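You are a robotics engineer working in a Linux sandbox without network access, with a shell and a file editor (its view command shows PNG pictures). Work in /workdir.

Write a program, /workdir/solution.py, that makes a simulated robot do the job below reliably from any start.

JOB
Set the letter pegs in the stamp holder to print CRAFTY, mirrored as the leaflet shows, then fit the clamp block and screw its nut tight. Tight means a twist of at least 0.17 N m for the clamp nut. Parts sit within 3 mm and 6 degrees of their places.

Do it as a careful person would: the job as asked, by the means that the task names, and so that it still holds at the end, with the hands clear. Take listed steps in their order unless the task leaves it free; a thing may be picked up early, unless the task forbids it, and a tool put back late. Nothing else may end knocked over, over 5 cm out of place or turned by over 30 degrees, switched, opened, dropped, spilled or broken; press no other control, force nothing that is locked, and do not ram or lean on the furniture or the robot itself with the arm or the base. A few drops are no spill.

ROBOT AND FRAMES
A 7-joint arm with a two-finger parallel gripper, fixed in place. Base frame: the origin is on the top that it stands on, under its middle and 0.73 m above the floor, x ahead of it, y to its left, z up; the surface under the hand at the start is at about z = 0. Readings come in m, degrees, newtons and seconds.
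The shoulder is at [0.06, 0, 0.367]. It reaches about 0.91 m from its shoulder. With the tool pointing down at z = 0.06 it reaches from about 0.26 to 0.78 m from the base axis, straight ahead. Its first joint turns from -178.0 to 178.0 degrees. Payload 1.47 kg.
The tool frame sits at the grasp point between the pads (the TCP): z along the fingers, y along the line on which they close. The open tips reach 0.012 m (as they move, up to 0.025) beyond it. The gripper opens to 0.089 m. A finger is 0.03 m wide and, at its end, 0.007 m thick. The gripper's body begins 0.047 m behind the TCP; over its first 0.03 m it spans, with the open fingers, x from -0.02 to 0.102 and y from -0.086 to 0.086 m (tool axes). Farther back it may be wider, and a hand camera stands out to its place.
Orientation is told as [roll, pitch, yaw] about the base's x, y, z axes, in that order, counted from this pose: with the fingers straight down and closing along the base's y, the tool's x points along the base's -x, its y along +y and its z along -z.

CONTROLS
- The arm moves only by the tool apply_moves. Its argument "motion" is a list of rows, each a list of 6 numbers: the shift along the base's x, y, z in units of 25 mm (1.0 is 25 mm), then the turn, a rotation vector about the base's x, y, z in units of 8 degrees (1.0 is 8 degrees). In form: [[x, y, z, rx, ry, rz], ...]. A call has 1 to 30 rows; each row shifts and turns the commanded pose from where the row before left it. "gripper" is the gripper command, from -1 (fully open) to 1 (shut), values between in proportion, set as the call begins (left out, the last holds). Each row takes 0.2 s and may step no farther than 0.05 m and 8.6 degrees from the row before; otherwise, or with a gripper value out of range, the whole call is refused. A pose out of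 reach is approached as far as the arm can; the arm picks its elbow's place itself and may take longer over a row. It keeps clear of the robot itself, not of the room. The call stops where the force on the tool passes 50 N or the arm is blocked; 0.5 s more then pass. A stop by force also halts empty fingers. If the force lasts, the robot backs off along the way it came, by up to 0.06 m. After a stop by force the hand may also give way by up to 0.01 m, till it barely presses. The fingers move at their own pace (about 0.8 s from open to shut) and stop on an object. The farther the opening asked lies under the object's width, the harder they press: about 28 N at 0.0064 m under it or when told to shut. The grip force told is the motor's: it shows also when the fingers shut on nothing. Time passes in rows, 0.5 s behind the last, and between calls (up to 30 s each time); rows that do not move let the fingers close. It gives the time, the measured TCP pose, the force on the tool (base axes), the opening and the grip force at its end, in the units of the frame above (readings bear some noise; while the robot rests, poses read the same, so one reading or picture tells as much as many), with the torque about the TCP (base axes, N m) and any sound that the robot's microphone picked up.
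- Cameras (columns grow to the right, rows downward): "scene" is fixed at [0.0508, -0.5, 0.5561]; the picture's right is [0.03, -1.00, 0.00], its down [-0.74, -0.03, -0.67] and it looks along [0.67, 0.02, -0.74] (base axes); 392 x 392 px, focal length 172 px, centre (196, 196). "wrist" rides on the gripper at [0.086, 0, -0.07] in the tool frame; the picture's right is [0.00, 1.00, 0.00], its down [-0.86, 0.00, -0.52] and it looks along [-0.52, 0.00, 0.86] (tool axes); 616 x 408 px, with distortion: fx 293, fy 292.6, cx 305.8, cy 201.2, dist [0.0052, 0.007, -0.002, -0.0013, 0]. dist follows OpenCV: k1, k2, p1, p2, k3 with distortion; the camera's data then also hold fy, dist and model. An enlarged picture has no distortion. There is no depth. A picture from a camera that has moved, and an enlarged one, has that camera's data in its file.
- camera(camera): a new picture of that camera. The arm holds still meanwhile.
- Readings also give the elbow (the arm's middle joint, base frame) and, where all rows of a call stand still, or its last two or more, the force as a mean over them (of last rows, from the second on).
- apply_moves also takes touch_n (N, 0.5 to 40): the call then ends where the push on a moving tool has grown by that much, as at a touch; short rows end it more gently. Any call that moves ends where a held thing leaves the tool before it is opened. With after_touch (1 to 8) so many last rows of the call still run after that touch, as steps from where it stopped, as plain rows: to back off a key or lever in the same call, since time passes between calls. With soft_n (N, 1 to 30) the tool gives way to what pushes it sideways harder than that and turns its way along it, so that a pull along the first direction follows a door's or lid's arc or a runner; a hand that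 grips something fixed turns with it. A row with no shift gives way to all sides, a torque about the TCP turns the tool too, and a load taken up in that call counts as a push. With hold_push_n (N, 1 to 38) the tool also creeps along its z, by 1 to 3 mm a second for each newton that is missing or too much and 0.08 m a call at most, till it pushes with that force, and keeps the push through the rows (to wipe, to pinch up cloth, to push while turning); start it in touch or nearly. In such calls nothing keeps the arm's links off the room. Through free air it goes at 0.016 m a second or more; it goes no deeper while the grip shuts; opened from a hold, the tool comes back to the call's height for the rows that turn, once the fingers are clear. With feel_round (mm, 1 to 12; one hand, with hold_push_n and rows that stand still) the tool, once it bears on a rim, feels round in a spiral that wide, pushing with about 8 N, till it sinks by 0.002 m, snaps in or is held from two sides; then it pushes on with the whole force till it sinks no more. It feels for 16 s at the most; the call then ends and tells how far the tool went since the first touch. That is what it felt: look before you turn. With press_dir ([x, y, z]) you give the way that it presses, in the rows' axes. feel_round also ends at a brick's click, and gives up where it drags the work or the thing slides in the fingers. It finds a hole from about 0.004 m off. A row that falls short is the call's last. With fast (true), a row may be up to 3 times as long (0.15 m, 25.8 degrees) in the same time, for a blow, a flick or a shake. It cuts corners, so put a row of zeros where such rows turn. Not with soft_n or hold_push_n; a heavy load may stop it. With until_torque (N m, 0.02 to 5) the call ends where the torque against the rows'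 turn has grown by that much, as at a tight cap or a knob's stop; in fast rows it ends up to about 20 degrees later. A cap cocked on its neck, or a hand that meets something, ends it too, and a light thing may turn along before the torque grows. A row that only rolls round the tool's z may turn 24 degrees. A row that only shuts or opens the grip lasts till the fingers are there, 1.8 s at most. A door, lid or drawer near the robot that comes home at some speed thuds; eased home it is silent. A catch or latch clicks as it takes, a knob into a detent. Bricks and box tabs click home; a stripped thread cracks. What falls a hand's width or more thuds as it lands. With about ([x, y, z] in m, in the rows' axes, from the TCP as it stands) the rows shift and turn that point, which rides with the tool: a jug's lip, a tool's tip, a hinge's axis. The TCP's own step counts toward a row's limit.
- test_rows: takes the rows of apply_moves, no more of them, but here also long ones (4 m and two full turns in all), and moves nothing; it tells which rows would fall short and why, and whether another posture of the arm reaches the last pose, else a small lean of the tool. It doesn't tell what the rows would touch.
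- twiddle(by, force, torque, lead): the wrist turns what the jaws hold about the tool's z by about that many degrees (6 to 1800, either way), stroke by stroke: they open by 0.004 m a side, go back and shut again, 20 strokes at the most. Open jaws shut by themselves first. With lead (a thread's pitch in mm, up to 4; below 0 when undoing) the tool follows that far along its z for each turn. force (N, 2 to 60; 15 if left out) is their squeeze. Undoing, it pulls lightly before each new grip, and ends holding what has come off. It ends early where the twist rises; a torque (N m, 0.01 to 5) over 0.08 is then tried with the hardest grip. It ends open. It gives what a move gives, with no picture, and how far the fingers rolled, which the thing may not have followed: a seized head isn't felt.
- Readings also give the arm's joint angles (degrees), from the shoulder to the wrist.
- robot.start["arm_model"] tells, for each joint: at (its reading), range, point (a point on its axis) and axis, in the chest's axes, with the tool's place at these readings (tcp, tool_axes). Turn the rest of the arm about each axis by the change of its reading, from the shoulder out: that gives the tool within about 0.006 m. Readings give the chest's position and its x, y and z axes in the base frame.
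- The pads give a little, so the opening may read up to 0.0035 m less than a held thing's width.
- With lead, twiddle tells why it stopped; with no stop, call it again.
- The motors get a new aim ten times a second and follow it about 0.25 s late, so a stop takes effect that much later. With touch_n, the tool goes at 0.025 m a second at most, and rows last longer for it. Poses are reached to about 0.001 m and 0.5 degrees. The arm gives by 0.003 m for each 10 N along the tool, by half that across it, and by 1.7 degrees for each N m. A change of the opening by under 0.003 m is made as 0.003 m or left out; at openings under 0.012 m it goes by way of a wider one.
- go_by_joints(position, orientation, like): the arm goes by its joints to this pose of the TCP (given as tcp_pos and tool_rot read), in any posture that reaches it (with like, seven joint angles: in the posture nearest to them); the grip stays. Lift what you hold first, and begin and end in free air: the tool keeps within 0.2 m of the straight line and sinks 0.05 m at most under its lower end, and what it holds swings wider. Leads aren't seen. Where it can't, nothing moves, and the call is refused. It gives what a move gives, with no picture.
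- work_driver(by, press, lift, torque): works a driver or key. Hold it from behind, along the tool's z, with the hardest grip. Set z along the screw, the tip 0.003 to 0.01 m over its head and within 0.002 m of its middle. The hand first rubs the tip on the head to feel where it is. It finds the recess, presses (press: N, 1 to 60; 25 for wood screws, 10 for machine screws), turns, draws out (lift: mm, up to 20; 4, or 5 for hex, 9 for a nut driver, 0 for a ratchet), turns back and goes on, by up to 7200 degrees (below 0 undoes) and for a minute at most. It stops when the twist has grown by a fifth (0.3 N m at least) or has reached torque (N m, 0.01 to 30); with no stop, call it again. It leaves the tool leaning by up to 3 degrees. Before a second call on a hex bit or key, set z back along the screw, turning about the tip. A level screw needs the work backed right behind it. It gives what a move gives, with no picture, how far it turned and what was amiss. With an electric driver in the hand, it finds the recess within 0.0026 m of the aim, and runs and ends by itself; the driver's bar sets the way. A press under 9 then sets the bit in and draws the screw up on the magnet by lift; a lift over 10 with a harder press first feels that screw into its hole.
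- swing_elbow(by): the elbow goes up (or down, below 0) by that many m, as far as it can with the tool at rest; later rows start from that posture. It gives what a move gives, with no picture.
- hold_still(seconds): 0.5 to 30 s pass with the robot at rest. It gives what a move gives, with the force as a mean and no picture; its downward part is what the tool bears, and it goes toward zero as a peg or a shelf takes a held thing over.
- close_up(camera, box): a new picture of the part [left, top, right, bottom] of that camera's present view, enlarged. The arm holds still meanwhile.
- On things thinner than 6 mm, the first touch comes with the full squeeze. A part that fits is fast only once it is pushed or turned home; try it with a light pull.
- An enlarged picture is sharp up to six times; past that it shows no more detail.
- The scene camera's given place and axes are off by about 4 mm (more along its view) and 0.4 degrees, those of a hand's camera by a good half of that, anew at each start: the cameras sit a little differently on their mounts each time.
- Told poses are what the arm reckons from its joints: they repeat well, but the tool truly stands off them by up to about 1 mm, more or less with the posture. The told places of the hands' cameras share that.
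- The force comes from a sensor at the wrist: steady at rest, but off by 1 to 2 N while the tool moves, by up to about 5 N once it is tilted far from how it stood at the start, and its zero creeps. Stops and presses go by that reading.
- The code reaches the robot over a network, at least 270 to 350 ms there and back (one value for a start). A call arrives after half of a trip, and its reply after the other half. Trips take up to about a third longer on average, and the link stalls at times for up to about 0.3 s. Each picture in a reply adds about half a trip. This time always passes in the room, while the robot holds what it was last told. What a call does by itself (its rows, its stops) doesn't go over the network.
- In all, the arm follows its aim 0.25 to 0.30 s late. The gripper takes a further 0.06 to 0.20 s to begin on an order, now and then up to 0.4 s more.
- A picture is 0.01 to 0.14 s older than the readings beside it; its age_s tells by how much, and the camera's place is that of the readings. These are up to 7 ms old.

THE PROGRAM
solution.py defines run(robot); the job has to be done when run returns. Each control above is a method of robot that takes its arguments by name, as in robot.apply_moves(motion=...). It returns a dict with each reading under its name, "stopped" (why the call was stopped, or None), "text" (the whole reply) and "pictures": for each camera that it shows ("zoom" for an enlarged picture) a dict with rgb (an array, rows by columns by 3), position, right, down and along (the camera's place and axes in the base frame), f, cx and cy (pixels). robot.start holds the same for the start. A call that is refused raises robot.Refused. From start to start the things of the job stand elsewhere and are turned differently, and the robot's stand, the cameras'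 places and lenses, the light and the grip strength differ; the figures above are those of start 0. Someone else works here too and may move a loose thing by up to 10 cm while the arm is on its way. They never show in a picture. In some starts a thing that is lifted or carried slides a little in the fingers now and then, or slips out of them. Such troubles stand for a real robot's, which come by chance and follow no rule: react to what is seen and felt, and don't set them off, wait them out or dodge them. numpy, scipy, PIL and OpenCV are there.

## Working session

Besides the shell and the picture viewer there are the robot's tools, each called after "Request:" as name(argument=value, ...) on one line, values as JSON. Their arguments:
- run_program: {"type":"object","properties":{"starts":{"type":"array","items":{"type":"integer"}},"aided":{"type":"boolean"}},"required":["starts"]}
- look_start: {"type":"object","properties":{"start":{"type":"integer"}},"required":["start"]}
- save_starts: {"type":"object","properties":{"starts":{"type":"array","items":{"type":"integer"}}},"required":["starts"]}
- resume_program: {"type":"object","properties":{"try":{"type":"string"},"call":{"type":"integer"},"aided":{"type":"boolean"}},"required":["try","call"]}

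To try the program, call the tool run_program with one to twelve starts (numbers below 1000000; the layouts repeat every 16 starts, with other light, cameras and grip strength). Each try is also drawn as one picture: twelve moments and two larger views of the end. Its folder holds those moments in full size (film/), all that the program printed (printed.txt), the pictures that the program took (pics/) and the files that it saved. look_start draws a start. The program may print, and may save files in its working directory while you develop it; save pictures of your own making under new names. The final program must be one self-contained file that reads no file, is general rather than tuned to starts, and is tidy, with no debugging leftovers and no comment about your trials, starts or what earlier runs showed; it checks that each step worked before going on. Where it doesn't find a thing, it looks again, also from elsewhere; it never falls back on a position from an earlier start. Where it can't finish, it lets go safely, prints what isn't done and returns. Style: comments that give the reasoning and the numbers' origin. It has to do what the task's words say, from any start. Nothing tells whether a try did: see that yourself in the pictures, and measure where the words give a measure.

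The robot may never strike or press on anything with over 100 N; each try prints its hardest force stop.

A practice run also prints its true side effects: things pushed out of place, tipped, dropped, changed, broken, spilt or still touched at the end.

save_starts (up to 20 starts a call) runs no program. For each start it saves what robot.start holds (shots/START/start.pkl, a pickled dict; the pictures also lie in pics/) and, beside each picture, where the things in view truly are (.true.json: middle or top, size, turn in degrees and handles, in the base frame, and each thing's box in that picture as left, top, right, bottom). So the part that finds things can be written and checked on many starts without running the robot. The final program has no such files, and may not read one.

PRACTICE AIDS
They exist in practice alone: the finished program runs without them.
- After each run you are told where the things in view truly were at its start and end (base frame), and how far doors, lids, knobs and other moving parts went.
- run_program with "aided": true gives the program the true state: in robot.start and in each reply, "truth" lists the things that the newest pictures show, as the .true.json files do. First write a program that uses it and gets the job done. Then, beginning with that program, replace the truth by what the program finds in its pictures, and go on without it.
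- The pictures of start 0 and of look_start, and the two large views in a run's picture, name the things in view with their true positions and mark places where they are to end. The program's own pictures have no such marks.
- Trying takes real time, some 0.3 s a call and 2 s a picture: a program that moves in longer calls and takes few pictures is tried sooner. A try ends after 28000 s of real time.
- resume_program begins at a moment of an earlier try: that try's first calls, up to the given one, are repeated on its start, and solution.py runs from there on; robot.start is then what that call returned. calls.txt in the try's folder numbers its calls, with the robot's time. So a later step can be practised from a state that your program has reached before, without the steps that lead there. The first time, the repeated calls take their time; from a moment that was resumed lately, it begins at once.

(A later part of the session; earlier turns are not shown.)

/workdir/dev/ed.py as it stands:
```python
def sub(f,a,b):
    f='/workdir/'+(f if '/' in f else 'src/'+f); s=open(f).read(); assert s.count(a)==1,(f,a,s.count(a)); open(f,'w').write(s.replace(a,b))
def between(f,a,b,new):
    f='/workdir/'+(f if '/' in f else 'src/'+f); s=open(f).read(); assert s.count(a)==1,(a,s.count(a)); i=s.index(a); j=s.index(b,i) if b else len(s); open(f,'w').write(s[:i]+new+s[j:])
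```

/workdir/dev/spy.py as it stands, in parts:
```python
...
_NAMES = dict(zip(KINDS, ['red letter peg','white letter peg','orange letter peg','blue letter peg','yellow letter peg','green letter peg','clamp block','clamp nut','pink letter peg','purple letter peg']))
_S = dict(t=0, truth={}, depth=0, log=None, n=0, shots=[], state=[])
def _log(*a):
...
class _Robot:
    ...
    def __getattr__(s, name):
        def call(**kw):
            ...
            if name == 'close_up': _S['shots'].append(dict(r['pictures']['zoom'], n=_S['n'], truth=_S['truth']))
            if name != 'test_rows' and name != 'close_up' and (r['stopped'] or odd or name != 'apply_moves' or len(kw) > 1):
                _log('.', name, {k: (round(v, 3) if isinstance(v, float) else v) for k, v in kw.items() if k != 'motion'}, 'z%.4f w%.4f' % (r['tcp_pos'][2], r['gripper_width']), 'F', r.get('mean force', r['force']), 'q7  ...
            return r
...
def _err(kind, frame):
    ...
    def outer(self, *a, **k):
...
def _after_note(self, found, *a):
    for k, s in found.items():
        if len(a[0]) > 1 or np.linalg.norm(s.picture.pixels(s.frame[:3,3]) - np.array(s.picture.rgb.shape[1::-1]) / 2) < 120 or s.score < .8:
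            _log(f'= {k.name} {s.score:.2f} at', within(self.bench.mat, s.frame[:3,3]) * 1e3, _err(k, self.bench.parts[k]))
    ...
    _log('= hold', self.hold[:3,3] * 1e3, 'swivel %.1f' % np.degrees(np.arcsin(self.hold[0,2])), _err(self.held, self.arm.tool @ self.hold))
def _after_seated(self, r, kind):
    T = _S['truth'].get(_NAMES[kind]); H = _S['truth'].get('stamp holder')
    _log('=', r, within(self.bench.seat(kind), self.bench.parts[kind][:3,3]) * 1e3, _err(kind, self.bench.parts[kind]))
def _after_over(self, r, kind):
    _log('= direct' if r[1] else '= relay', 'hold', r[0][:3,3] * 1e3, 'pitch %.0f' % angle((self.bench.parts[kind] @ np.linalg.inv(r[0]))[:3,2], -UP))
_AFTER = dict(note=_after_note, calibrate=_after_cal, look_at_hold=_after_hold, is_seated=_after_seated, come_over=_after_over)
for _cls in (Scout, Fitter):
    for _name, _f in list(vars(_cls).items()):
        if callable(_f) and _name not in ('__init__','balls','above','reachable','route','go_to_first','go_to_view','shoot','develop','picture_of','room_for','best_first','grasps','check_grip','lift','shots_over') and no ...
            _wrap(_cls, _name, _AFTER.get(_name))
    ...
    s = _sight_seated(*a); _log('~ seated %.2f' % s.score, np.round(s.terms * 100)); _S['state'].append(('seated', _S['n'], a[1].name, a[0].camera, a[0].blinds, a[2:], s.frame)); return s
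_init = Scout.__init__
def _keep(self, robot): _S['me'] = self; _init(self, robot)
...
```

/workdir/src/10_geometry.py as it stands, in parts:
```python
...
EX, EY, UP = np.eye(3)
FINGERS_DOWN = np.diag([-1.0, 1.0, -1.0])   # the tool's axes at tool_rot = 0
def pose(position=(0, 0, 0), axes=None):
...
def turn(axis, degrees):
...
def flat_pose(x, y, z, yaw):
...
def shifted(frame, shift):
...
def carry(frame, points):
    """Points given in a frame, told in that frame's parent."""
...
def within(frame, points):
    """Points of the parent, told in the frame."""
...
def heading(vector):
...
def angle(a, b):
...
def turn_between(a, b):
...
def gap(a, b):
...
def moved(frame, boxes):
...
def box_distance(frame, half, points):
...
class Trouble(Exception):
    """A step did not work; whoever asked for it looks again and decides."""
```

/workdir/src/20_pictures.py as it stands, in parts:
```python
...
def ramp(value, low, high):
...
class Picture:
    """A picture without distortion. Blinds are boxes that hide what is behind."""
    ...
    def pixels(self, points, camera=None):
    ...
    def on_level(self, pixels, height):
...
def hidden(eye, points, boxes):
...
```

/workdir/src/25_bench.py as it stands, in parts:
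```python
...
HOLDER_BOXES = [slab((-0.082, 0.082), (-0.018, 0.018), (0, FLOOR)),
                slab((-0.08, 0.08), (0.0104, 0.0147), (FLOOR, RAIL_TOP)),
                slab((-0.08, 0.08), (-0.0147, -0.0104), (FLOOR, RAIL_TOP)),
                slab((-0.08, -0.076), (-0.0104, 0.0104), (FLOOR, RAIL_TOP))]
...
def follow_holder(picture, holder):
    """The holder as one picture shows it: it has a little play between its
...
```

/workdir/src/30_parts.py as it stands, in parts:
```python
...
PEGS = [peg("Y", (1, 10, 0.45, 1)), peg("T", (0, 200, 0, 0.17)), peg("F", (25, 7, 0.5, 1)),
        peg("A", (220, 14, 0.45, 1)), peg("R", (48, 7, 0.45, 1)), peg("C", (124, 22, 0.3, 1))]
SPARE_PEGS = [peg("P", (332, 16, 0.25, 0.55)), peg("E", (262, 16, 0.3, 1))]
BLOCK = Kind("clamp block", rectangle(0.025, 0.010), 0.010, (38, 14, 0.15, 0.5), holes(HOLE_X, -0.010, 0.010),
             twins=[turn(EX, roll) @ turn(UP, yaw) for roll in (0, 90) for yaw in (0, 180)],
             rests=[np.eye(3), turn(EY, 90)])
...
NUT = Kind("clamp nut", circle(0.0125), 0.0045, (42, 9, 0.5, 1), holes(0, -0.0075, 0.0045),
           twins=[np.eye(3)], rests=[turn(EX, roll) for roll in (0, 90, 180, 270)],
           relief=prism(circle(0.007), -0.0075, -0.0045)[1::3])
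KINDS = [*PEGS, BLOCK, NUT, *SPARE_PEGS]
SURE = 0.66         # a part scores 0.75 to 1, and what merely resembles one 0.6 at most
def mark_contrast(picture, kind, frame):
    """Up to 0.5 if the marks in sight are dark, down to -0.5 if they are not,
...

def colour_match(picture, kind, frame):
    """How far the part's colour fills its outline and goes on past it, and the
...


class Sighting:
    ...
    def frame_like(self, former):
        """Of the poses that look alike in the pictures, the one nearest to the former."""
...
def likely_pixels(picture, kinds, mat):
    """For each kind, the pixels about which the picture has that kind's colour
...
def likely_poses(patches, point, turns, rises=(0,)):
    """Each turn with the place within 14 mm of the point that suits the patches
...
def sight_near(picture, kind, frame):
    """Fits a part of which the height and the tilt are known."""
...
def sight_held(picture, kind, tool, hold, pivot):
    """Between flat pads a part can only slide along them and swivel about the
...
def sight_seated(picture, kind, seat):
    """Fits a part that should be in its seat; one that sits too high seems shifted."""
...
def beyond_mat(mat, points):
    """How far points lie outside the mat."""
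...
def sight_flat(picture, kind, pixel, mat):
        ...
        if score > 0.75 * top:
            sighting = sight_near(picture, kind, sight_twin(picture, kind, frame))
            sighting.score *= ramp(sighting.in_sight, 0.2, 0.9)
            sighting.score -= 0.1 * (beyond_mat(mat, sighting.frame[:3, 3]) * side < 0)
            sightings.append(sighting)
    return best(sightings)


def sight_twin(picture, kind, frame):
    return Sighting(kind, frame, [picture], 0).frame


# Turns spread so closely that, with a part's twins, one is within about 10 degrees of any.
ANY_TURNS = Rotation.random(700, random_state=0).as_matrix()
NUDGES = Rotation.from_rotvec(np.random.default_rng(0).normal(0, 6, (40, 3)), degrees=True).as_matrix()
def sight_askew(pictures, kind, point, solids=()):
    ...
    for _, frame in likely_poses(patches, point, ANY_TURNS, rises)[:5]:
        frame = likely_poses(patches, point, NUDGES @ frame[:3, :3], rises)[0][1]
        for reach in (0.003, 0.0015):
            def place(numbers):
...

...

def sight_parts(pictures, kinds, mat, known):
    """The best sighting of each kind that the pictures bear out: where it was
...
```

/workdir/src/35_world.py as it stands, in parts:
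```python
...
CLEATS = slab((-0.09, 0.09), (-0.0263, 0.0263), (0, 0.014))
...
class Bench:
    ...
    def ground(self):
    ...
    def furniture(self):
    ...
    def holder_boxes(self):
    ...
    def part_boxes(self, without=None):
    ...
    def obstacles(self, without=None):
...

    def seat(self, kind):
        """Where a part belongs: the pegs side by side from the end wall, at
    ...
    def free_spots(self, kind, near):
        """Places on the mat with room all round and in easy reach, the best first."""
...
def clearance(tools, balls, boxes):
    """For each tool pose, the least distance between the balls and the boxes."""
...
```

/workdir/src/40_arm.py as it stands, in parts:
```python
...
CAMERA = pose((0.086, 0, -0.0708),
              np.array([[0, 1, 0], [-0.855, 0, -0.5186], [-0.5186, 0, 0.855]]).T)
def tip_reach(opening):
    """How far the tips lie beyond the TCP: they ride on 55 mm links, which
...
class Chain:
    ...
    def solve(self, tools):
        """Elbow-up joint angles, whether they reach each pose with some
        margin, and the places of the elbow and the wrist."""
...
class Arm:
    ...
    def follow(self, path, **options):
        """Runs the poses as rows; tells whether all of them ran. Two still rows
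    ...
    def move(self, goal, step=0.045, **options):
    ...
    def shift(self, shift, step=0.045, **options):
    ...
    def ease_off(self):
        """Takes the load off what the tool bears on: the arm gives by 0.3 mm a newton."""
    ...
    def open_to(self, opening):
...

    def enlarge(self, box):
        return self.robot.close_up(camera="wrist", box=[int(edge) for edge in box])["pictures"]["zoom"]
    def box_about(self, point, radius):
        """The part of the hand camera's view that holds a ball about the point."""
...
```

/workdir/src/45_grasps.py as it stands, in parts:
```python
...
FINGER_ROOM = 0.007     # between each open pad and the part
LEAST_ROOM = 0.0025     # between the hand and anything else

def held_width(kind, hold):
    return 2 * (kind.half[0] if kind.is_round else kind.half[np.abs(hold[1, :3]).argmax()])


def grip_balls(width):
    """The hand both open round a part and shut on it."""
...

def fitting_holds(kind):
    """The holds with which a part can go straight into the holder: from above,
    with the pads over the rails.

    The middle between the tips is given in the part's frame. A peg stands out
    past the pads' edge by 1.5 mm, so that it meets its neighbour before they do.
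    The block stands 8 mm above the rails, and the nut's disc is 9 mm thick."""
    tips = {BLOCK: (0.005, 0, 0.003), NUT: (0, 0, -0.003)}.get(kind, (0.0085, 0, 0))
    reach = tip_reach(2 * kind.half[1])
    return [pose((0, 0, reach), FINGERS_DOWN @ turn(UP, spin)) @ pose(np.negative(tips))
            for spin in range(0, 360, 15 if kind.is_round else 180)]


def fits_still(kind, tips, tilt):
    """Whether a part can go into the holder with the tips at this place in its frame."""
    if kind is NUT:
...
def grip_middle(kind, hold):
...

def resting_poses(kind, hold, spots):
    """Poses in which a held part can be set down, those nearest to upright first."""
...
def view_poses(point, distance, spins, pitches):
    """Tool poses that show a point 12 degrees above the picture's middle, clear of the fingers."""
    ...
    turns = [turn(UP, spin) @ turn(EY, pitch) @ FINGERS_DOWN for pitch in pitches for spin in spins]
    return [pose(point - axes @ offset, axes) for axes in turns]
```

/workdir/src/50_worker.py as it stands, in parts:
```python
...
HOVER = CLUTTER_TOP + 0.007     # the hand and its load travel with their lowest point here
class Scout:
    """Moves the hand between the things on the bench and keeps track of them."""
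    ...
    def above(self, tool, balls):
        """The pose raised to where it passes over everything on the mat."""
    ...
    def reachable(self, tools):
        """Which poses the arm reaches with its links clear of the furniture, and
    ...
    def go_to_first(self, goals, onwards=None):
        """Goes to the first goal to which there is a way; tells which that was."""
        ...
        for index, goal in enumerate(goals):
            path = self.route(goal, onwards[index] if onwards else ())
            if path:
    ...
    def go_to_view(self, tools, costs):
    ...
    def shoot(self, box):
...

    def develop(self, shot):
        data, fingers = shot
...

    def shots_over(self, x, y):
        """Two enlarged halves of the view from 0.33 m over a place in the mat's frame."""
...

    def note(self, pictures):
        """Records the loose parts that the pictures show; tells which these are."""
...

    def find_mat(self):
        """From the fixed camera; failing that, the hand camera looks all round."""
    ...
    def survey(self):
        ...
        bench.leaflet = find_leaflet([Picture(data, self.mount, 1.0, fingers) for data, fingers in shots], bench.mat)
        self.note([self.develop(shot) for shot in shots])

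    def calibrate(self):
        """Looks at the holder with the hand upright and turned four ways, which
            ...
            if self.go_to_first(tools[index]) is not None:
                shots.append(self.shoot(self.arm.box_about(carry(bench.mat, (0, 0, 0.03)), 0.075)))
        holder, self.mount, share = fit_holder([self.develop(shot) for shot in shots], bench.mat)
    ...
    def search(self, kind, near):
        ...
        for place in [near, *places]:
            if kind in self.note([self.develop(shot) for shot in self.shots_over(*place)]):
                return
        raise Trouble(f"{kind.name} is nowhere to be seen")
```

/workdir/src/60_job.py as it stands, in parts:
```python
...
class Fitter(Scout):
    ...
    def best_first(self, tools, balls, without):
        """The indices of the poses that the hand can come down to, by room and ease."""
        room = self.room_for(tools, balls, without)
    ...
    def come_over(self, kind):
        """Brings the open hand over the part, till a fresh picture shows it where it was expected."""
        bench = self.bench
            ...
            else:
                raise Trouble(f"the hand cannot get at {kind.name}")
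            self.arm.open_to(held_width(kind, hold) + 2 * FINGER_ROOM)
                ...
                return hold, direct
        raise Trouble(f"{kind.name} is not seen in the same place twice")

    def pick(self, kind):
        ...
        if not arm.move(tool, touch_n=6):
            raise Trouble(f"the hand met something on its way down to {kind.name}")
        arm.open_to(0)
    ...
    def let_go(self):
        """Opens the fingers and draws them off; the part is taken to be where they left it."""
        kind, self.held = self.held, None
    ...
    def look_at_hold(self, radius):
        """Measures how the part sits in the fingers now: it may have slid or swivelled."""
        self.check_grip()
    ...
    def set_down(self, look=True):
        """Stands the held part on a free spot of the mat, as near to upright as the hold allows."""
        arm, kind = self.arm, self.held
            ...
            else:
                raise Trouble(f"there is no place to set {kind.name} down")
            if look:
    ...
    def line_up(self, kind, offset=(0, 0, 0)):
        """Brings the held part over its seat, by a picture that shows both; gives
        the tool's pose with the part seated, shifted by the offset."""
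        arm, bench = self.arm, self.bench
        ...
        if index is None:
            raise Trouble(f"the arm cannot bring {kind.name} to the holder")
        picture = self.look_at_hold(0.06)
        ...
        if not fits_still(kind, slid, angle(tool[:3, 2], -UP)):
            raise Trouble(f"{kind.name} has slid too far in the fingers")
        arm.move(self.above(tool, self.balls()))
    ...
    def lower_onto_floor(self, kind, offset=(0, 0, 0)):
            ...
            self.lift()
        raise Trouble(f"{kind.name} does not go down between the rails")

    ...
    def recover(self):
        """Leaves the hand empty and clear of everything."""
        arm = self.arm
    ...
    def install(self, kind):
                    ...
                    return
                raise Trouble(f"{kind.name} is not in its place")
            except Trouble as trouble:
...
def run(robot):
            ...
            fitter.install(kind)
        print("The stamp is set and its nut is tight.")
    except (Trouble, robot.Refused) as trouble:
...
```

```bash
cd /workdir; python - <<'EOF'
exec(open('dev/ed.py').read())
sub('30_parts.py','''            sighting = sight_near(picture, kind, sight_twin(picture, kind, frame))
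            sighting.score *= ramp(sighting.in_sight, 0.2, 0.9)
            sighting.score -= 0.1 * (beyond_mat(mat, sighting.frame[:3, 3]) * side < 0)
''','''            sighting = sight_near(picture, kind, likeliest_twin([picture], kind, frame))
            sighting.score *= ramp(sighting.in_sight, 0.2, 0.9)
            # On the mat a part needs its middle over it, and on the table all of its foot clear of it.
            foot = carry(sighting.frame, kind.hull if side > 0 else [(0, 0, 0)])
            sighting.score -= 0.1 * ramp(-(beyond_mat(mat, foot) * side).min(), 0, 0.003)
''')
between('30_parts.py','def sight_twin','# Turns spread','')
sub('30_parts.py','''def colour_match(''','''def likeliest_twin(pictures, kind, frame):
    return max((frame @ pose(axes=twin) for twin in kind.twins),
               key=lambda twin: sum(mark_contrast(picture, kind, twin) for picture in pictures))


def colour_match(''')
sub('30_parts.py','''        frame = likely_poses(patches, point, NUDGES @ frame[:3, :3], rises)[0][1]
''','''        frame = likeliest_twin(pictures, kind, likely_poses(patches, point, NUDGES @ frame[:3, :3], rises)[0][1])
''')

sub('35_world.py','''    def seat(self, kind):''','''    def is_on_holder(self, kind):
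        """Whether a part reaches into the room over the holder's channel."""
        points = np.abs(within(self.holder, carry(self.parts[kind], kind.hull)))
        return np.any((points[:, 0] < 0.08) & (points[:, 1] < 0.0147))

    def stands_plainly(self, kind):
        """Whether a part stands upright and well away from the mat's edge and the
        holder, so that its height is beyond doubt and one picture tells its pose."""
        frame = self.parts[kind]
        points = carry(frame, kind.hull)
        return (frame[2, 2] > 0.999 and np.abs(beyond_mat(self.mat, points)).min() > 0.005
                and box_distance(*CLEATS, within(self.holder, points)).min() > 0.002 and not self.is_on_holder(kind))

    def seat(self, kind):''')

between('45_grasps.py','def held_width','def grip_balls','''def held_width(kind, hold):
    return np.ptp(kind.hull @ hold[1, :3])


''')
between('45_grasps.py','def fitting_holds','def fits_still','''def fitting_holds(kind):
    """The holds with which a part can go straight into the holder: from above,
    with the pads over the rails.

    The middle between the tips is given in the part's frame. A peg stands out
    past the pads' edge by 2.5 mm or more, so that it meets its neighbour before
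    they do. The block stands 8 mm above the rails, and the nut's disc is 9 mm thick."""
    tips = {BLOCK: [(0.005, 0, 0.003), (-0.002, 0, 0.003), (0.012, 0, 0.003)],
            NUT: [(0, 0, -0.003)]}.get(kind, [(0.0095, 0, 0), (0.012, 0, 0)])
    reach = tip_reach(2 * kind.half[1])
    return [pose((0, 0, reach), FINGERS_DOWN @ turn(UP, spin)) @ pose(np.negative(place))
            for place in tips for spin in range(0, 360, 15 if kind.is_round else 180)]


''')
sub('45_grasps.py','''def resting_poses(''','''def rough_holds(kind, frame, bench):
    """Holds from straight above for a part that lies so that its faces can't be
    got at. The pads turn it as they shut, so where it then sits isn't known."""
    near = [box for box in bench.obstacles(kind) if box_distance(*box, frame[:3, 3]) < 0.3] + bench.ground()
    points, found = carry(frame, kind.hull), []
    top = points[:, 2].max()
    depths = np.arange(0.003, min(top - points[:, 2].min(), 0.02), 0.001)
    for spin in heading(frame[:3, np.abs(frame[2, :3]).argmin()]) + np.arange(0, 360, 15):
        axes = turn(UP, spin) @ FINGERS_DOWN
        across = (points - frame[:3, 3]) @ axes[:, 1]
        width = np.ptp(across)
        middle = frame[:3, 3] * (1, 1, 0) + (across.max() - width / 2) * axes[:, 1]
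        for aside in (0, -0.008, 0.008):
            tools = [pose(middle + aside * axes[:, 0] + (top - depth + tip_reach(width)) * UP, axes) for depth in depths]
            # The tips may come closer to what is under them than to what is beside them.
            free = clearance([shifted(tool, 0.002 * UP) for tool in tools], grip_balls(width), near) > LEAST_ROOM
            if free[0]:
                deepest = np.cumprod(free).sum() - 1
                found.append((min(depths[deepest], 0.012) - width / 3 - abs(aside) / 4, np.linalg.inv(tools[deepest]) @ frame))
    return [hold for _, hold in sorted(found, key=lambda each: -each[0])]


def resting_poses(''')

between('50_worker.py','    def note(self','    def find_mat','''    def behind(self, pictures, boxes):
        """The pictures with further things that may hide a part."""
        for picture in pictures:
            picture.blinds += boxes
        return pictures

    def note(self, shots):
        """Records the loose parts that the shots show; tells which these are."""
        bench = self.bench
        blinds = bench.holder_boxes() + [(bench.parts[kind], kind.half) for kind in self.fitted]
        if self.held:
            blinds.append((self.arm.tool @ self.hold, self.held.half + 0.002))
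        loose = [kind for kind in KINDS if kind not in self.fitted and kind is not self.held]
        found = sight_parts([self.develop(shot, blinds) for shot in shots], loose, bench.mat, bench.parts)
        for kind, sighting in found.items():
            bench.parts[kind] = sighting.frame_like(bench.parts.get(kind))
        return found

    def examine(self, kind, point):
        """Finds the whole pose of a part from three sides; tells whether it is there.
        Rays that slant by 32 degrees see the faces as well as the top."""
        bench, shots, rays = self.bench, [], []
        solids = bench.holder_boxes() + bench.part_boxes(kind)
        tools = view_poses(point, 0.22, np.arange(0, 360, 30), (-30, -13, 0, 15, 32, 50))
        eyes = (tools @ CAMERA)[:, :3, 3]
        costs = np.abs(angle(eyes - point, UP) - 32) + 100 * np.array([hidden(eye, point, solids) for eye in eyes])
        for _ in range(3):
            apart = np.min([angle(eyes - point, ray) for ray in rays], 0) if rays else 0
            if self.go_to_view(tools, costs - 3 * np.minimum(apart, 50)):
                shots.append(self.shot_of(point, 0.055))
                rays.append(carry(self.arm.tool, CAMERA[:3, 3]) - point)
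        if len(shots) < 2:
            return False
        sighting = sight_askew([self.develop(shot, solids) for shot in shots], kind, point, solids + bench.ground())
        if sighting.score > SURE:
            bench.parts[kind] = sighting.frame_like(bench.parts.get(kind))
        return sighting.score > SURE

    def make_out(self, kind, shots):
        """Examines the spots of the shots that look most like a part lying askew."""
        bench, suspects = self.bench, []
        for shot in shots:
            picture = self.develop(shot, bench.part_boxes(kind))
            for _, pixel in likely_pixels(picture, [kind], bench.mat):
                on_holder = hidden(picture.eye, picture.on_level(pixel, 0), bench.holder_boxes()[:4])
                sighting = sight_askew([picture], kind, picture.on_level(pixel, 0.05 if on_holder else 0.02))
                suspects.append((sighting.score * ramp(sighting.in_sight, 0.2, 0.8), sighting.frame[:3, 3]))
        tried = []
        for score, point in sorted(suspects, key=lambda each: -each[0]):
            if score > SURE - 0.1 and len(tried) < 2 and all(np.linalg.norm(point - other) > 0.015 for other in tried):
                tried.append(point)
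                if self.examine(kind, point):
                    return True
        return False

''')
between('50_worker.py','    def behind(','    def note(','')
between('50_worker.py','    def develop(','    def shots_over','''    def shot_of(self, point, radius):
        return self.shoot(self.arm.box_about(point, radius))

    def develop(self, shot, blinds=()):
        data, fingers = shot
        return Picture(data, self.mount, self.gains, [*fingers, *self.bench.furniture(), *blinds])

''')
sub('50_worker.py','''        self.note([self.develop(shot) for shot in shots])

''','''        self.note(shots)
        for kind in ORDER:
            if kind not in bench.parts:
                self.make_out(kind, shots)

''')
sub('50_worker.py','''            if kind in self.note([self.develop(shot) for shot in self.shots_over(*place)]):
''','''            shots = self.shots_over(*place)
            if kind in self.note(shots) or self.make_out(kind, shots):
''')
sub('50_worker.py','shots.append(self.shoot(self.arm.box_about(carry(bench.mat, (0, 0, 0.03)), 0.075)))','shots.append(self.shot_of(carry(bench.mat, (0, 0, 0.03)), 0.075))')
sub('30_parts.py','KINDS = [*PEGS, BLOCK, NUT, *SPARE_PEGS]','ORDER = [*PEGS, BLOCK, NUT]\nKINDS = ORDER + SPARE_PEGS')
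sub('45_grasps.py','return [pose(point - axes @ offset, axes) for axes in turns]','return np.array([pose(point - axes @ offset, axes) for axes in turns])')
EOF
cat > src/60_hands.py <<'EOF'
# ---------------------------------------------------------------- taking and leaving parts

FITTING, TURNING, ROUGH = "fitting", "turning", "rough"     # what a hold is good for


class Handler(Scout):
    """Picks parts up, wherever and however they lie, and sets them down."""

    def room_for(self, tools, balls, without):
        """The room that the hand has on its way straight down to each pose. The
        tips may come 2 mm closer to what is under them: a touch stops them there."""
        boxes = self.bench.obstacles(without) + self.bench.ground()
        room = [clearance([shifted(tool, rise * UP) for tool in tools], balls, boxes)
                for rise in (0.002, 0.015, 0.03, 0.06)]
        return np.min(room, 0)

    def best_first(self, tools, balls, without):
        """The indices of the poses that the hand can come down to, by room and ease."""
        room = self.room_for(tools, balls, without)
        good, last_joint = self.reachable(tools)
        cost = np.abs(last_joint - self.arm.state["joint angles"][6]) / 180 - 400 * np.minimum(room, 0.005)
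        return [k for k in np.argsort(cost + np.arange(len(tools)) / len(tools)) if good[k] and room[k] > LEAST_ROOM]

    def grasps(self, kind):
        """Holds worth trying, each with what it is good for."""
        bench, frame = self.bench, self.bench.parts[kind]
        if frame[2, 2] > 0.9:
            holds = fitting_holds(kind)
            for k in self.best_first(frame @ np.linalg.inv(holds), grip_balls(held_width(kind, holds[0])), kind):
                if kind.is_round or self.reachable([bench.seat(kind) @ np.linalg.inv(holds[k])])[0][0]:
                    yield holds[k], FITTING
        for use, holds in ((TURNING, relay_holds), (ROUGH, rough_holds)):
            for hold in holds(kind, frame, bench):
                if self.best_first([frame @ np.linalg.inv(hold)], grip_balls(held_width(kind, hold)), kind):
                    yield hold, use

    def come_over(self, kind, doubtful):
        """Brings the open hand over the part, till a fresh picture shows it where it was expected."""
        bench = self.bench
        for _ in range(6):
            place = bench.parts[kind][:3, 3]
            if (doubtful or not bench.stands_plainly(kind)) and not self.examine(kind, place):
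                self.search(kind, place)
            expected = bench.parts[kind]
            for hold, use in itertools.islice(self.grasps(kind), 40):
                tool, balls = expected @ np.linalg.inv(hold), grip_balls(held_width(kind, hold))
                if self.go_to_first([self.above(tool, balls)], [[tool]]) is not None:
                    break
            else:
                raise Trouble(f"the hand cannot get at {kind.name}")
            self.arm.open_to(held_width(kind, hold) + 2 * FINGER_ROOM)
            if kind not in self.note([self.shot_of(expected[:3, 3], 0.055)]):
                self.search(kind, expected[:3, 3])
                continue
            frame = bench.parts[kind]
            if (gap(frame, expected) < 0.012 and np.linalg.norm(turn_between(expected, frame)) < 15
                    and self.room_for([frame @ np.linalg.inv(hold)], balls, kind)[0] > LEAST_ROOM - 0.001):
                return hold, use
        raise Trouble(f"{kind.name} is not seen in the same place twice")

    def pick(self, kind, doubtful):
        """Lifts a part; tells what its hold is good for."""
        arm = self.arm
        hold, use = self.come_over(kind, doubtful)
        width, frame = held_width(kind, hold), self.bench.parts[kind]
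        tool = frame @ np.linalg.inv(hold)
        arm.move(self.above(tool, grip_balls(width)))
        if not arm.move(tool, touch_n=5):
            if gap(arm.tool, tool) > 0.0025:
                raise Trouble(f"the hand met something on its way down to {kind.name}")
            arm.ease_off()
        arm.open_to(0)
        self.held, self.hold = kind, hold.copy()
        self.hold[[0, 2], 3] = within(arm.tool, frame[:3, 3])[[0, 2]]
        del self.bench.parts[kind]
        self.lift()
        # The pads give, so the opening may read up to 3.5 mm less than the width.
        return use if -0.0035 < arm.opening - width < 0.0015 else ROUGH

    def lift(self):
        """Straight up, till the hand and its load are over everything else."""
        goal = self.above(self.arm.tool, self.balls())
        if gap(goal, self.arm.tool) > 0.001:
            free = self.arm.move(goal, touch_n=12) if self.held else self.arm.move(goal, step=0.02)
            self.check_grip()
            if not free:
                raise Trouble("something holds the hand down")

    def check_grip(self):
        """No part is thinner than the nut's 9 mm."""
        if self.held and self.arm.opening < 0.005:
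            name, self.held = self.held.name, None
            raise Trouble(f"{name} is not in the fingers")

    def let_go(self):
        """Opens the fingers and draws them off; the part is taken to be where they left it."""
        self.check_grip()
        kind, self.held = self.held, None
        self.bench.parts[kind] = self.arm.tool @ self.hold
        self.arm.open_to(self.arm.opening + 2 * FINGER_ROOM)
        self.lift()

    def look_at_hold(self, radius):
        """Measures how the part sits in the fingers now: it may have slid or swivelled."""
        self.check_grip()
        kind, tool = self.held, self.arm.tool
        shot = self.shot_of(carry(tool, self.hold[:3, 3] + 0.015 * UP), radius)
        sighting = sight_held(self.develop(shot), kind, tool, self.hold, grip_middle(kind, self.hold))
        if sighting.score < SURE - 0.1:
            raise Trouble(f"{kind.name} is not seen clearly in the fingers")
        self.hold = np.linalg.inv(tool) @ sighting.frame_like(tool @ self.hold)
        return shot

    def set_down(self):
        """Stands the held part on a free spot of the mat, as near to upright as the hold allows."""
        arm, kind = self.arm, self.held
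        balls = grip_balls(arm.opening)
        for _ in range(4):
            for frames in resting_poses(kind, self.hold, self.bench.free_spots(kind, arm.tool[:3, 3])):
                tools = frames @ np.linalg.inv(self.hold)
                order = self.best_first(tools, balls, kind)[:3]
                index = self.go_to_first([self.above(tools[k], self.balls()) for k in order], tools[order, None])
                if index is not None:
                    break
            else:
                break
            self.note([self.look_at_hold(0.07)])
            tool = frames[order[index]] @ np.linalg.inv(self.hold)
            if self.room_for([tool], self.balls(), kind)[0] > -0.001 and self.room_for([tool], balls, kind)[0] > LEAST_ROOM:
                arm.move(self.above(tool, self.balls()))
                arm.move(shifted(tool, -0.002 * UP), touch_n=4)
                arm.ease_off()
                return self.let_go()
        self.put_aside()

    def put_aside(self):
        """Lowers a part of unknown hold onto a free spot till it touches, and lets it settle there."""
        arm, kind = self.arm, self.held
        for spot in self.bench.free_spots(kind, arm.tool[:3, 3]):
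            tools = np.array([pose(spot + (tip_reach(arm.opening) + 0.002) * UP, turn(UP, spin) @ FINGERS_DOWN)
                              for spin in range(0, 360, 20)])
            order = self.best_first(tools, grip_balls(arm.opening), kind)[:3]
            # The longest part may hang 50 mm under the tips.
            index = self.go_to_first([shifted(tools[k], (HOVER + 0.045) * UP) for k in order], tools[order, None])
            if index is not None:
                arm.move(tools[order[index]], touch_n=3)
                arm.ease_off()
                self.let_go()
                del self.bench.parts[kind]
                return
        raise Trouble(f"there is no place to set {kind.name} down")
EOF
cat > src/70_job.py <<'EOF'
# ---------------------------------------------------------------- the job

NUT_PITCH = 1.0         # mm a turn, as on any M6 stud
NUT_TORQUE = 0.25       # N m: half as much again as is asked for
THREAD_START = 0.007    # the nut slides freely down the stud's tip to within this of its seat


class Fitter(Handler):
    """Puts the parts into the holder one by one."""

    def __init__(self, robot):
        super().__init__(robot)
        self.doubtful = False       # something went wrong, and seated parts may have been jolted

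    def line_up(self, kind, offset=0.0):
        """Brings the held part over its seat, by a picture that shows both; gives
        the tool's pose with the part seated, but for the offset along the channel."""
        arm, bench = self.arm, self.bench

        def seated(spin):
            return bench.seat(kind) @ flat_pose(offset, 0, 0, spin) @ np.linalg.inv(self.hold)

        spins = np.arange(0, 360, 10 if kind.is_round else 360)
        # The nut may be turned any way; the wrist is kept mid-range for the strokes that follow.
        good, last_joint = self.reachable([seated(spin) for spin in spins])
        spins = spins[np.argsort(np.abs(last_joint) + 1000 * ~good)][:6]
        index = self.go_to_first([self.above(seated(spin), self.balls()) for spin in spins],
                                 [[seated(spin)] for spin in spins])
        if index is None:
            raise Trouble(f"the arm cannot bring {kind.name} to the holder")
        shot = self.look_at_hold(0.06)
        blinds = [(arm.tool @ self.hold, kind.half + 0.001), *bench.part_boxes()]
        bench.holder = follow_holder(self.develop(shot, blinds), bench.holder)
        tool = seated(spins[index])
        if not fits_still(kind, within(self.hold, tip_reach(arm.opening) * UP), angle(tool[:3, 2], -UP)):
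            raise Trouble(f"{kind.name} has slid too far in the fingers")
        arm.move(self.above(tool, self.balls()))
        return tool

    def lower(self, tool, touch):
        """Goes down toward the pose and 2 mm past it; gives the height still missing."""
        self.arm.move(shifted(tool, -0.002 * UP), touch_n=touch)
        self.check_grip()
        return self.arm.tool[2, 3] - tool[2, 3]

    def feel_for_stud(self, tool):
        """With the hole's rim on the stud's tip, feels round till the part slips over it."""
        self.arm.follow([], hold_push_n=6, feel_round=3)
        self.check_grip()
        return self.arm.tool[2, 3] - tool[2, 3]

    def fit_peg(self, kind):
        """Down 5 mm beside its place, then along the channel till it meets its neighbour."""
        # The rails' friction takes a few newtons, so a touch counts from 9 N on.
        # A peg that lands on a rail is left 10 mm too high.
        if self.lower(self.line_up(kind, 0.005), touch=9) > 0.005:
            raise Trouble(f"{kind.name} does not go down between the rails")
        self.arm.ease_off()
        self.arm.shift(-0.011 * self.bench.holder[:3, 0], step=0.001, touch_n=3)
        self.let_go()

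    def fit_block(self, kind):
        tool = self.line_up(kind)
        if self.lower(tool, touch=9) > 0.003 and self.feel_for_stud(tool) > 0.003:
            raise Trouble(f"{kind.name} does not go down over the stud")
        self.arm.ease_off()
        self.let_go()

    def fit_nut(self, kind):
        tool = self.line_up(kind)
        if self.lower(tool, touch=4) > THREAD_START and self.feel_for_stud(tool) > THREAD_START:
            raise Trouble(f"{kind.name} does not go onto the stud")
        self.bench.parts[kind], self.held = self.arm.tool @ self.hold, None
        self.tighten(tool[2, 3])

    def tighten(self, height):
        """Runs the nut down and tightens it; height is the tool's with the nut on the block.
        It is tight when the torque is met there, and met again within a few degrees."""
        arm, met = self.arm, False
        for _ in range(10):
            reply = arm.twiddle(by=720, lead=NUT_PITCH, torque=NUT_TORQUE)
            missing = arm.tool[2, 3] - height
            met_before, met = met, "rose to the torque" in str(reply["stopped"])
            if met and met_before and reply["fingers rolled"] < 45 or missing < -0.003:
                break
        self.lift()
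        if not (met and abs(missing) < 0.003):
            raise Trouble(f"{NUT.name} does not come tight")
        self.bench.parts[NUT] = self.bench.seat(NUT)

    def tighten_again(self):
        """A nut that sits on the thread can't be lifted off; the fingers go back round it."""
        hold, use = self.come_over(NUT, doubtful=False)
        if use != FITTING or not self.arm.move(self.bench.parts[NUT] @ np.linalg.inv(hold), touch_n=5):
            raise Trouble(f"the fingers cannot get round {NUT.name}")
        self.tighten((self.bench.seat(NUT) @ np.linalg.inv(hold))[2, 3])

    def is_seated(self, kind, shot):
        """Whether the shot shows the part in its place, with a third of the
        3 mm and half of the 6 degrees that the job allows to spare."""
        bench = self.bench
        seat = bench.seat(kind)
        sighting = sight_seated(self.develop(shot, bench.part_boxes(kind) + moved(bench.holder, HOLDER_BOXES)), kind, seat)
        if sighting.score < SURE:
            return False
        bench.parts[kind] = frame = sighting.frame_like(seat)
        return gap(frame, seat) < 0.002 and np.linalg.norm(turn_between(seat, frame)) < 3

    def review(self):
        """Looks at the whole row from above. From the first part that is out of
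        place on, the parts count as loose again."""
        bench = self.bench
        middle, pitches, spins = carry(bench.holder, (0, 0, 0.05)), (15, 5, 25, -5), np.arange(0, 360, 30)
        tools = view_poses(middle, 0.2, heading(bench.holder[:3, 0]) + spins, pitches)
        costs = np.add.outer(np.abs(np.subtract(pitches, 15)), 60 * np.abs(np.cos(np.radians(spins)))).ravel()
        if not self.go_to_view(tools, costs):
            raise Trouble("the holder cannot be looked at")
        shot = self.shot_of(middle, 0.065)
        bench.holder = follow_holder(self.develop(shot, bench.part_boxes()), bench.holder)
        self.fitted = list(itertools.takewhile(lambda kind: self.is_seated(kind, shot), self.fitted))

    def next_step(self):
        """Does what is due: finds what is lost, clears the holder of what is out
        of place, or brings the next part."""
        bench, kind = self.bench, ORDER[len(self.fitted)]
        for lost in ORDER:
            if lost not in bench.parts:
                self.search(lost, self.arm.tool[:3, 3])
        strays = [each for each in ORDER if each not in self.fitted and bench.is_on_holder(each)]
        if NUT in strays and np.linalg.norm((bench.parts[NUT] - bench.seat(NUT))[:3, 3] * (4, 4, 1)) < 0.012:
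            if kind is not NUT:
                raise Trouble(f"{kind.name} is out of place, with the nut already on")
            self.tighten_again()
        elif strays:
            # The one on top, or else the one nearest to the open end, is in nobody's way.
            stray = max(strays, key=lambda each: within(bench.holder, bench.parts[each][:3, 3]) @ (1, 0, 10))
            return self.put_aside() if self.pick(stray, doubtful=True) == ROUGH else self.set_down()
        else:
            if self.doubtful and self.fitted:
                self.review()
            if kind is not ORDER[len(self.fitted)]:
                return
            doubtful, self.doubtful = self.doubtful, False
            use = self.pick(kind, doubtful)
            if use != FITTING:
                return self.put_aside() if use == ROUGH else self.set_down()
            {BLOCK: self.fit_block, NUT: self.fit_nut}.get(kind, self.fit_peg)(kind)
        if not self.is_seated(kind, self.shot_of(bench.seat(kind)[:3, 3], 0.05)):
            raise Trouble(f"{kind.name} is not in its place")
        self.fitted.append(kind)
        if kind in ORDER[-3::2]:
            self.review()

    def recover(self):
        """Leaves the hand empty and clear of everything."""
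        for remedy in (self.lift, self.put_aside, self.let_go):
            try:
                if self.held:
                    remedy()
            except Trouble as trouble:
                print(f"While freeing the hand: {trouble}.")
        if self.arm.opening < 0.03:
            self.arm.open_to(0.034)
        self.arm.move(self.above(self.arm.tool, self.balls()), step=0.02)

    def work(self):
        """Eight parts take eight steps if all goes well; the rest are for turning parts and for mishaps."""
        setbacks = 0
        for _ in range(40):
            if len(self.fitted) == len(ORDER) or setbacks == 12:
                return
            try:
                self.next_step()
            except Trouble as trouble:
                print(f"Setback: {trouble}.")
                setbacks, self.doubtful = setbacks + 1, True
                self.recover()


def run(robot):
    fitter = Fitter(robot)
    try:
        fitter.survey()
        fitter.work()
    except (Trouble, robot.Refused) as trouble:
        print(f"Stopped: {trouble}.")
    missing = [kind.name for kind in ORDER if kind not in fitter.fitted]
    print(f"Not done: {', '.join(missing)}." if missing else "The stamp is set and its nut is tight.")
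EOF
rm src/60_job.py
python - <<'EOF'
exec(open('/workdir/dev/ed.py').read())
sub('40_arm.py','''    def enlarge(''','''    def twiddle(self, **options):
        self.state = self.robot.twiddle(**options)
        return self.state

    def enlarge(''')
sub('50_worker.py','onwards[index] if onwards else ()','() if onwards is None else onwards[index]')
sub('dev/spy.py','for _cls in (Scout, Fitter):','for _cls in (Scout, Handler, Fitter):')
sub('dev/spy.py',"'picture_of',","'shot_of','work','lower',")
sub('dev/spy.py',"np.linalg.norm(s.picture.pixels(s.frame[:3,3]) - np.array(s.picture.rgb.shape[1::-1]) / 2) < 120 or s.score < .8:","np.linalg.norm(s.pictures[0].pixels(s.frame[:3,3]) - np.array(s.pictures[0].rgb.shape[1::-1]) / 2) < 120 or s.score < .75:")
sub('dev/spy.py',"if len(a[0]) > 1 or","if len(a[0]) > 2 or")
sub('dev/spy.py',"def _after_seated(self, r, kind):","def _after_seated(self, r, kind, shot):")
sub('dev/spy.py',"""def _after_over(self, r, kind):
    _log('= direct' if r[1] else '= relay',""","""def _after_over(self, r, kind, *a):
    _log('=', r[1], 'w %.0f' % (held_width(kind, r[0]) * 1e3),""")
sub('dev/spy.py',"_init = Scout.__init__","""_sight_askew = sight_askew
def sight_askew(*a):
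    s = _sight_askew(*a); _log('~ askew x%d %s %.2f' % (len(a[0]), a[1].name, s.score), np.round(s.terms * 100), 'at', within(_S['me'].bench.mat, s.frame[:3,3]) * 1e3, _err(a[1], s.frame))
    if len(a[0]) > 1: pickle.dump((a[0], a[1].name, a[2:], s.frame, _S['truth'].get(_NAMES[a[1]])), open('askew%d.pkl' % _S['n'], 'wb')) if 0 else _S['state'].append(('askew', _S['n'], a[1].name, [p.camera for p in a[0]], [p.blinds for p in a[0]], a[2:], s.frame))
    return s
_init = Scout.__init__""")
sub('dev/spy.py',"str(odd or '')[:200])","str({k: v for k, v in odd.items() if 'stopped' not in k} or '')[:200])")
sub('dev/spy.py',"str(r['stopped'] or '')[:70]","str(r['stopped'] or '').replace('the force on the tool changed by as much as was asked','touch')[:50]")
sub('dev/spy.py',"(r['stopped'] or odd or name != 'apply_moves' or len(kw) > 1)","name != 'swing_elbow' and (r['stopped'] or odd or name != 'apply_moves' or len(kw) > 1) and not ('gripper' in kw and kw['gripper'] < 1)")
EOF
python dev/build.py spy
```

```text
1832 lines
```

Request:
run_program(starts=[0], aided=true)

```text
start 0: the program ran to its end; ended at 691 s after 312 calls; force stops 0; side effects: none; picture: runs/016_start0/film.png
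truly, at the start (base frame, m): red letter peg middle [0.423, -0.393, 0.024], turned 19.0 degrees; white letter peg middle [0.474, -0.45, 0.018], turned 168.0 degrees; orange letter peg middle [0.262, -0.421, 0.024], turned 118.0 degrees; blue letter peg middle [0.286, -0.466, 0.024], turned -115.0 degrees; yellow letter peg middle [0.167, -0.508, 0.018], turned 116.0 degrees; green letter peg middle [0.27, -0.211, 0.024], turned -82.0 degrees; clamp block middle [0.266, -0.299, 0.016], turned -130.0 degrees; clamp nut middle [0.155, -0.642, 0.006], turned -39.0 degrees; stamp holder middle [0.33, -0.455, 0.033], turned -90.0 degrees; stamp project board middle [0.33, -0.455, 0.007], turned -90.0 degrees; purple letter peg middle [0.4, -0.225, 0.024], turned 0.0 degrees; stamp leaflet middle [0.624, -0.459, 0.133], turned -90.0 degrees; pink letter peg middle [0.26, -0.595, 0.024], turned -90.0 degrees
truly, at the end (base frame, m): red letter peg middle [0.331, -0.387, 0.046], turned -90.0 degrees; white letter peg middle [0.331, -0.403, 0.046], turned -90.0 degrees; orange letter peg middle [0.331, -0.419, 0.046], turned -90.0 degrees; blue letter peg middle [0.33, -0.435, 0.046], turned -90.0 degrees; yellow letter peg middle [0.33, -0.45, 0.046], turned -90.0 degrees; green letter peg middle [0.33, -0.466, 0.046], turned -90.0 degrees; clamp block middle [0.33, -0.503, 0.038], turned -91.0 degrees; clamp nut middle [0.33, -0.515, 0.054], turned 72.0 degrees; stamp holder middle [0.33, -0.455, 0.033], turned -90.0 degrees; stamp project board middle [0.33, -0.455, 0.007], turned -90.0 degrees; pink letter peg middle [0.26, -0.595, 0.024], turned -90.0 degrees; stamp leaflet middle [0.624, -0.459, 0.133], turned -90.0 degrees; purple letter peg middle [0.4, -0.225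, 0.024], turned 0.0 degrees; sample on an easel middle [0.61, -0.827, 0.119], turned -102.0 degrees
Setback: peg F is not in its place.
Setback: clamp block is not in its place.
The stamp is set and its nut is tight.
t 690 cpu 24 calls 312
```

```bash
cd /workdir; grep -n "seated\|= True\|= False\|!!\|askew\|twiddle\|review\|feel\|= turning\|= rough" runs/016_start0/log.txt | grep -v "is_seated" | cut -d'#' -f2- | cut -c1-150 | awk '/~ seated/{printf "%s ",$0; next}{print}' | sed 's/  */ /g' | head -70
```

```text
52 ~ seated 0.97 [98. 95. 0. 50. 84.] 52 = True [-0.6 0.6 0. ] err [-1. -0.5 0.1] dyaw -0.1 tilt 1/0
61 ~ askew x3 peg T 0.79 [ 78. 100. 86. 150. 100.] at [ -4.8 144.4 17.7] err [-0.2 -0.5 0.7] dyaw 0.3 tilt 0/0
79 ~ seated 0.97 [ 98. 97. 5. 50. 100.] 79 = True [-0.6 -0.5 0. ] err [-0.4 -0.2 0.1] dyaw 0.0 tilt 0/0
97 ~ seated 0.91 [100. 78. 18. 50. 67.] 97 = False [2.3 0.7 0. ] err [-0.7 0.2 0.1] dyaw -0.0 tilt 0/0
97 !! peg F is not in its place
108 ~ askew x3 peg F 0.94 [ 96. 92. 11. 150. 84.] at [-33.6 1. 45.4] err [-0.5 0.3 0.4] dyaw 0.0 tilt 0/0
124 review
128 ~ seated 0.96 [100. 88. 0. 50. 67.] 128 = True [-0.1 0.2 0. ] err [-0.7 -0.9 0.1] dyaw 0.0 tilt 0/0
128 ~ seated 0.95 [ 98. 88. 0. 50. 100.] 128 = True [-0.4 -0.4 0. ] err [-0.2 -0.6 0.1] dyaw 0.0 tilt 0/0
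137 ~ askew x3 peg F 0.93 [ 94. 88. 0. 150. 100.] at [-139.7 90.2 23.7] err [-0.3 -0.5 0.7] dyaw 0.1 tilt 0/0
156 ~ seated 0.86 [91. 72. 4. 50. 50.] 156 = True [-1.4 -0.1 0. ] err [-1.3 0.2 0.1] dyaw -0.0 tilt 1/0
174 ~ seated 0.92 [92. 86. 0. 50. 51.] 174 = True [-1.5 -0.3 0. ] err [-0.5 0.3 0.1] dyaw -0.1 tilt 1/0
192 ~ seated 0.84 [91. 73. 26. 50. 52.] 192 = True [-1.4 0. 0. ] err [-0.4 -0.7 0.1] dyaw -0.1 tilt 0/0
210 ~ seated 0.94 [97. 86. 0. 50. 50.] 210 = True [-1.8 0.1 0. ] err [-1.1 -0.3 0.1] dyaw 0.1 tilt 1/0
210 review
213 ~ seated 0.95 [92. 98. 0. 50. 68.] 213 = True [-0.5 0.3 0. ] err [-0.8 -0.6 0.1] dyaw 0.0 tilt 0/0
213 ~ seated 0.97 [ 96. 100. 4. 50. 74.] 213 = True [-0.7 -0.3 0. ] err [-0.4 -0.3 0.1] dyaw 0.0 tilt 0/0
213 ~ seated 0.97 [97. 96. 5. 50. 85.] 213 = True [-1.6 0.2 0. ] err [-0.9 0.5 0.1] dyaw 0.0 tilt 2/0
213 ~ seated 0.99 [ 98. 100. 0. 50. 90.] 213 = True [-1.1 -0.1 0. ] err [-1.2 0.1 0.1] dyaw 0.0 tilt 0/0
213 ~ seated 0.87 [ 97. 83. 62. 50. 100.] 213 = True [-1.8 -0.1 0. ] err [-1.2 -0.3 0.1] dyaw 0.0 tilt 0/0
213 ~ seated 0.98 [100. 92. 0. 50. 99.] 213 = True [-1.7 0.2 0. ] err [-0.9 -0.3 0.1] dyaw 0.0 tilt 0/0
226 feel_for_stud
227 . apply_moves {'hold_push_n': 6, 'feel_round': 3} z0.0653 w0.0200 F [-0.19, 1.19, 2.03] q7 -140 stopped in row 2: it sank and bears again, or i
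231 ~ seated 0.85 [100. 100. 0. 0. 60.] 231 = False [-0.3 0.7 0. ] err [-0.7 -0.3 0.1] dyaw -0.2 tilt 90/0
231 !! clamp block is not in its place
241 ~ askew x3 clamp block 0.96 [95. 99. 4. 48. 74.] at [46.9 0.9 38.6] err [-0.6 -0.1 0.6] dyaw -0.1 tilt 89/0
245 = rough w 20 hold [ 0. -0. 27.1] pitch 0
259 review
262 ~ seated 0.96 [94. 97. 0. 50. 68.] 262 = True [-0.1 0.3 0. ] err [-0.9 -0.9 0.1] dyaw -0.3 tilt 0/0
262 ~ seated 1.00 [100. 100. 2. 50. 74.] 262 = True [-0.4 -0.2 0. ] err [-0.5 -0.6 0.1] dyaw -0.3 tilt 0/0
262 ~ seated 0.96 [99. 93. 8. 50. 85.] 262 = True [-1.2 0.3 0. ] err [-1. 0.2 0.1] dyaw -0.3 tilt 2/0
262 ~ seated 0.97 [ 94. 100. 0. 50. 90.] 262 = True [-0.8 0. 0. ] err [-0.4 -0.2 0.1] dyaw -0.3 tilt 0/0
262 ~ seated 0.86 [ 90. 92. 59. 50. 100.] 262 = True [-1.2 -0. 0. ] err [-0.5 0.2 0.1] dyaw -0.3 tilt 0/0
262 ~ seated 0.97 [100. 91. 0. 50. 99.] 262 = True [-1.3 0.2 0. ] err [-0.4 -0.7 0.1] dyaw -0.3 tilt 0/0
271 ~ askew x3 clamp block 0.96 [ 94. 98. 0. 150. 100.] at [-139.8 89.9 16.6] err [-0.6 -0.5 0.6] dyaw 0.4 tilt 0/0
288 ~ seated 0.94 [ 93. 99. 12. 48. 100.] 288 = True [0.3 0.1 0. ] err [-0.5 -0.5 0.1] dyaw -0.3 tilt 0/0
303 . twiddle {'by': 720, 'lead': 1.0, 'torque': 0.25} z0.0823 w0.0375 F [0.28, 0.39, -0.15] q7 152 {'fingers rolled': 720.0, 'strokes': 5}
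304 . twiddle {'by': 720, 'lead': 1.0, 'torque': 0.25} z0.0812 w0.0373 F [-0.18, 0.49, 0.06] q7 150 {'fingers rolled': 720.0, 'strokes': 5}
305 . twiddle {'by': 720, 'lead': 1.0, 'torque': 0.25} z0.0799 w0.0373 F [-0.16, 0.38, 0.21] q7 96 the twist at the wrist rose to the torque asked 
306 . twiddle {'by': 720, 'lead': 1.0, 'torque': 0.25} z0.0798 w0.0363 F [-0.06, 0.21, 0.18] q7 100 the twist at the wrist rose to the torque asked
308 ~ seated 0.73 [ 86. 81. 19. 12. 100.] 308 = True [0.4 0. 0. ] err [-0.4 -0.7 0.1] dyaw -162.2 tilt 0/0
308 review
312 ~ seated 0.96 [98. 88. 0. 50. 67.] 312 = True [0.7 0.6 0. ] err [-0.2 -0.8 0.1] dyaw -0.3 tilt 0/0
312 ~ seated 0.97 [ 95. 100. 6. 50. 74.] 312 = True [0.4 0.2 0. ] err [-0.6 -0.5 0.1] dyaw -0.3 tilt 0/0
312 ~ seated 0.96 [100. 91. 12. 50. 84.] 312 = True [-0.4 0.6 0. ] err [-0.4 0.3 0.1] dyaw -0.3 tilt 2/0
312 ~ seated 0.98 [97. 99. 0. 50. 91.] 312 = True [-0.2 0.2 0. ] err [0.2 0.1 0.1] dyaw -0.3 tilt 0/0
312 ~ seated 0.82 [ 79. 96. 58. 50. 100.] 312 = True [-0.3 0.2 0. ] err [ 0.1 -0.8 0.1] dyaw -0.3 tilt 0/0
312 ~ seated 0.97 [100. 92. 0. 50. 98.] 312 = True [-0.5 0. 0. ] err [-0.2 -0.6 0.1] dyaw -0.3 tilt 0/0
312 ~ seated 0.75 [88. 99. 31. 0. 52.] 312 = True [0.5 0.2 0. ] err [-0.2 0.4 0.1] dyaw 0.7 tilt 1/0
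312 ~ seated 0.68 [ 79. 87. 19. 1. 100.] 312 = True [ 0. -0. 0.] err [-0.4 -0.1 0.1] dyaw -162.3 tilt 0/0
```

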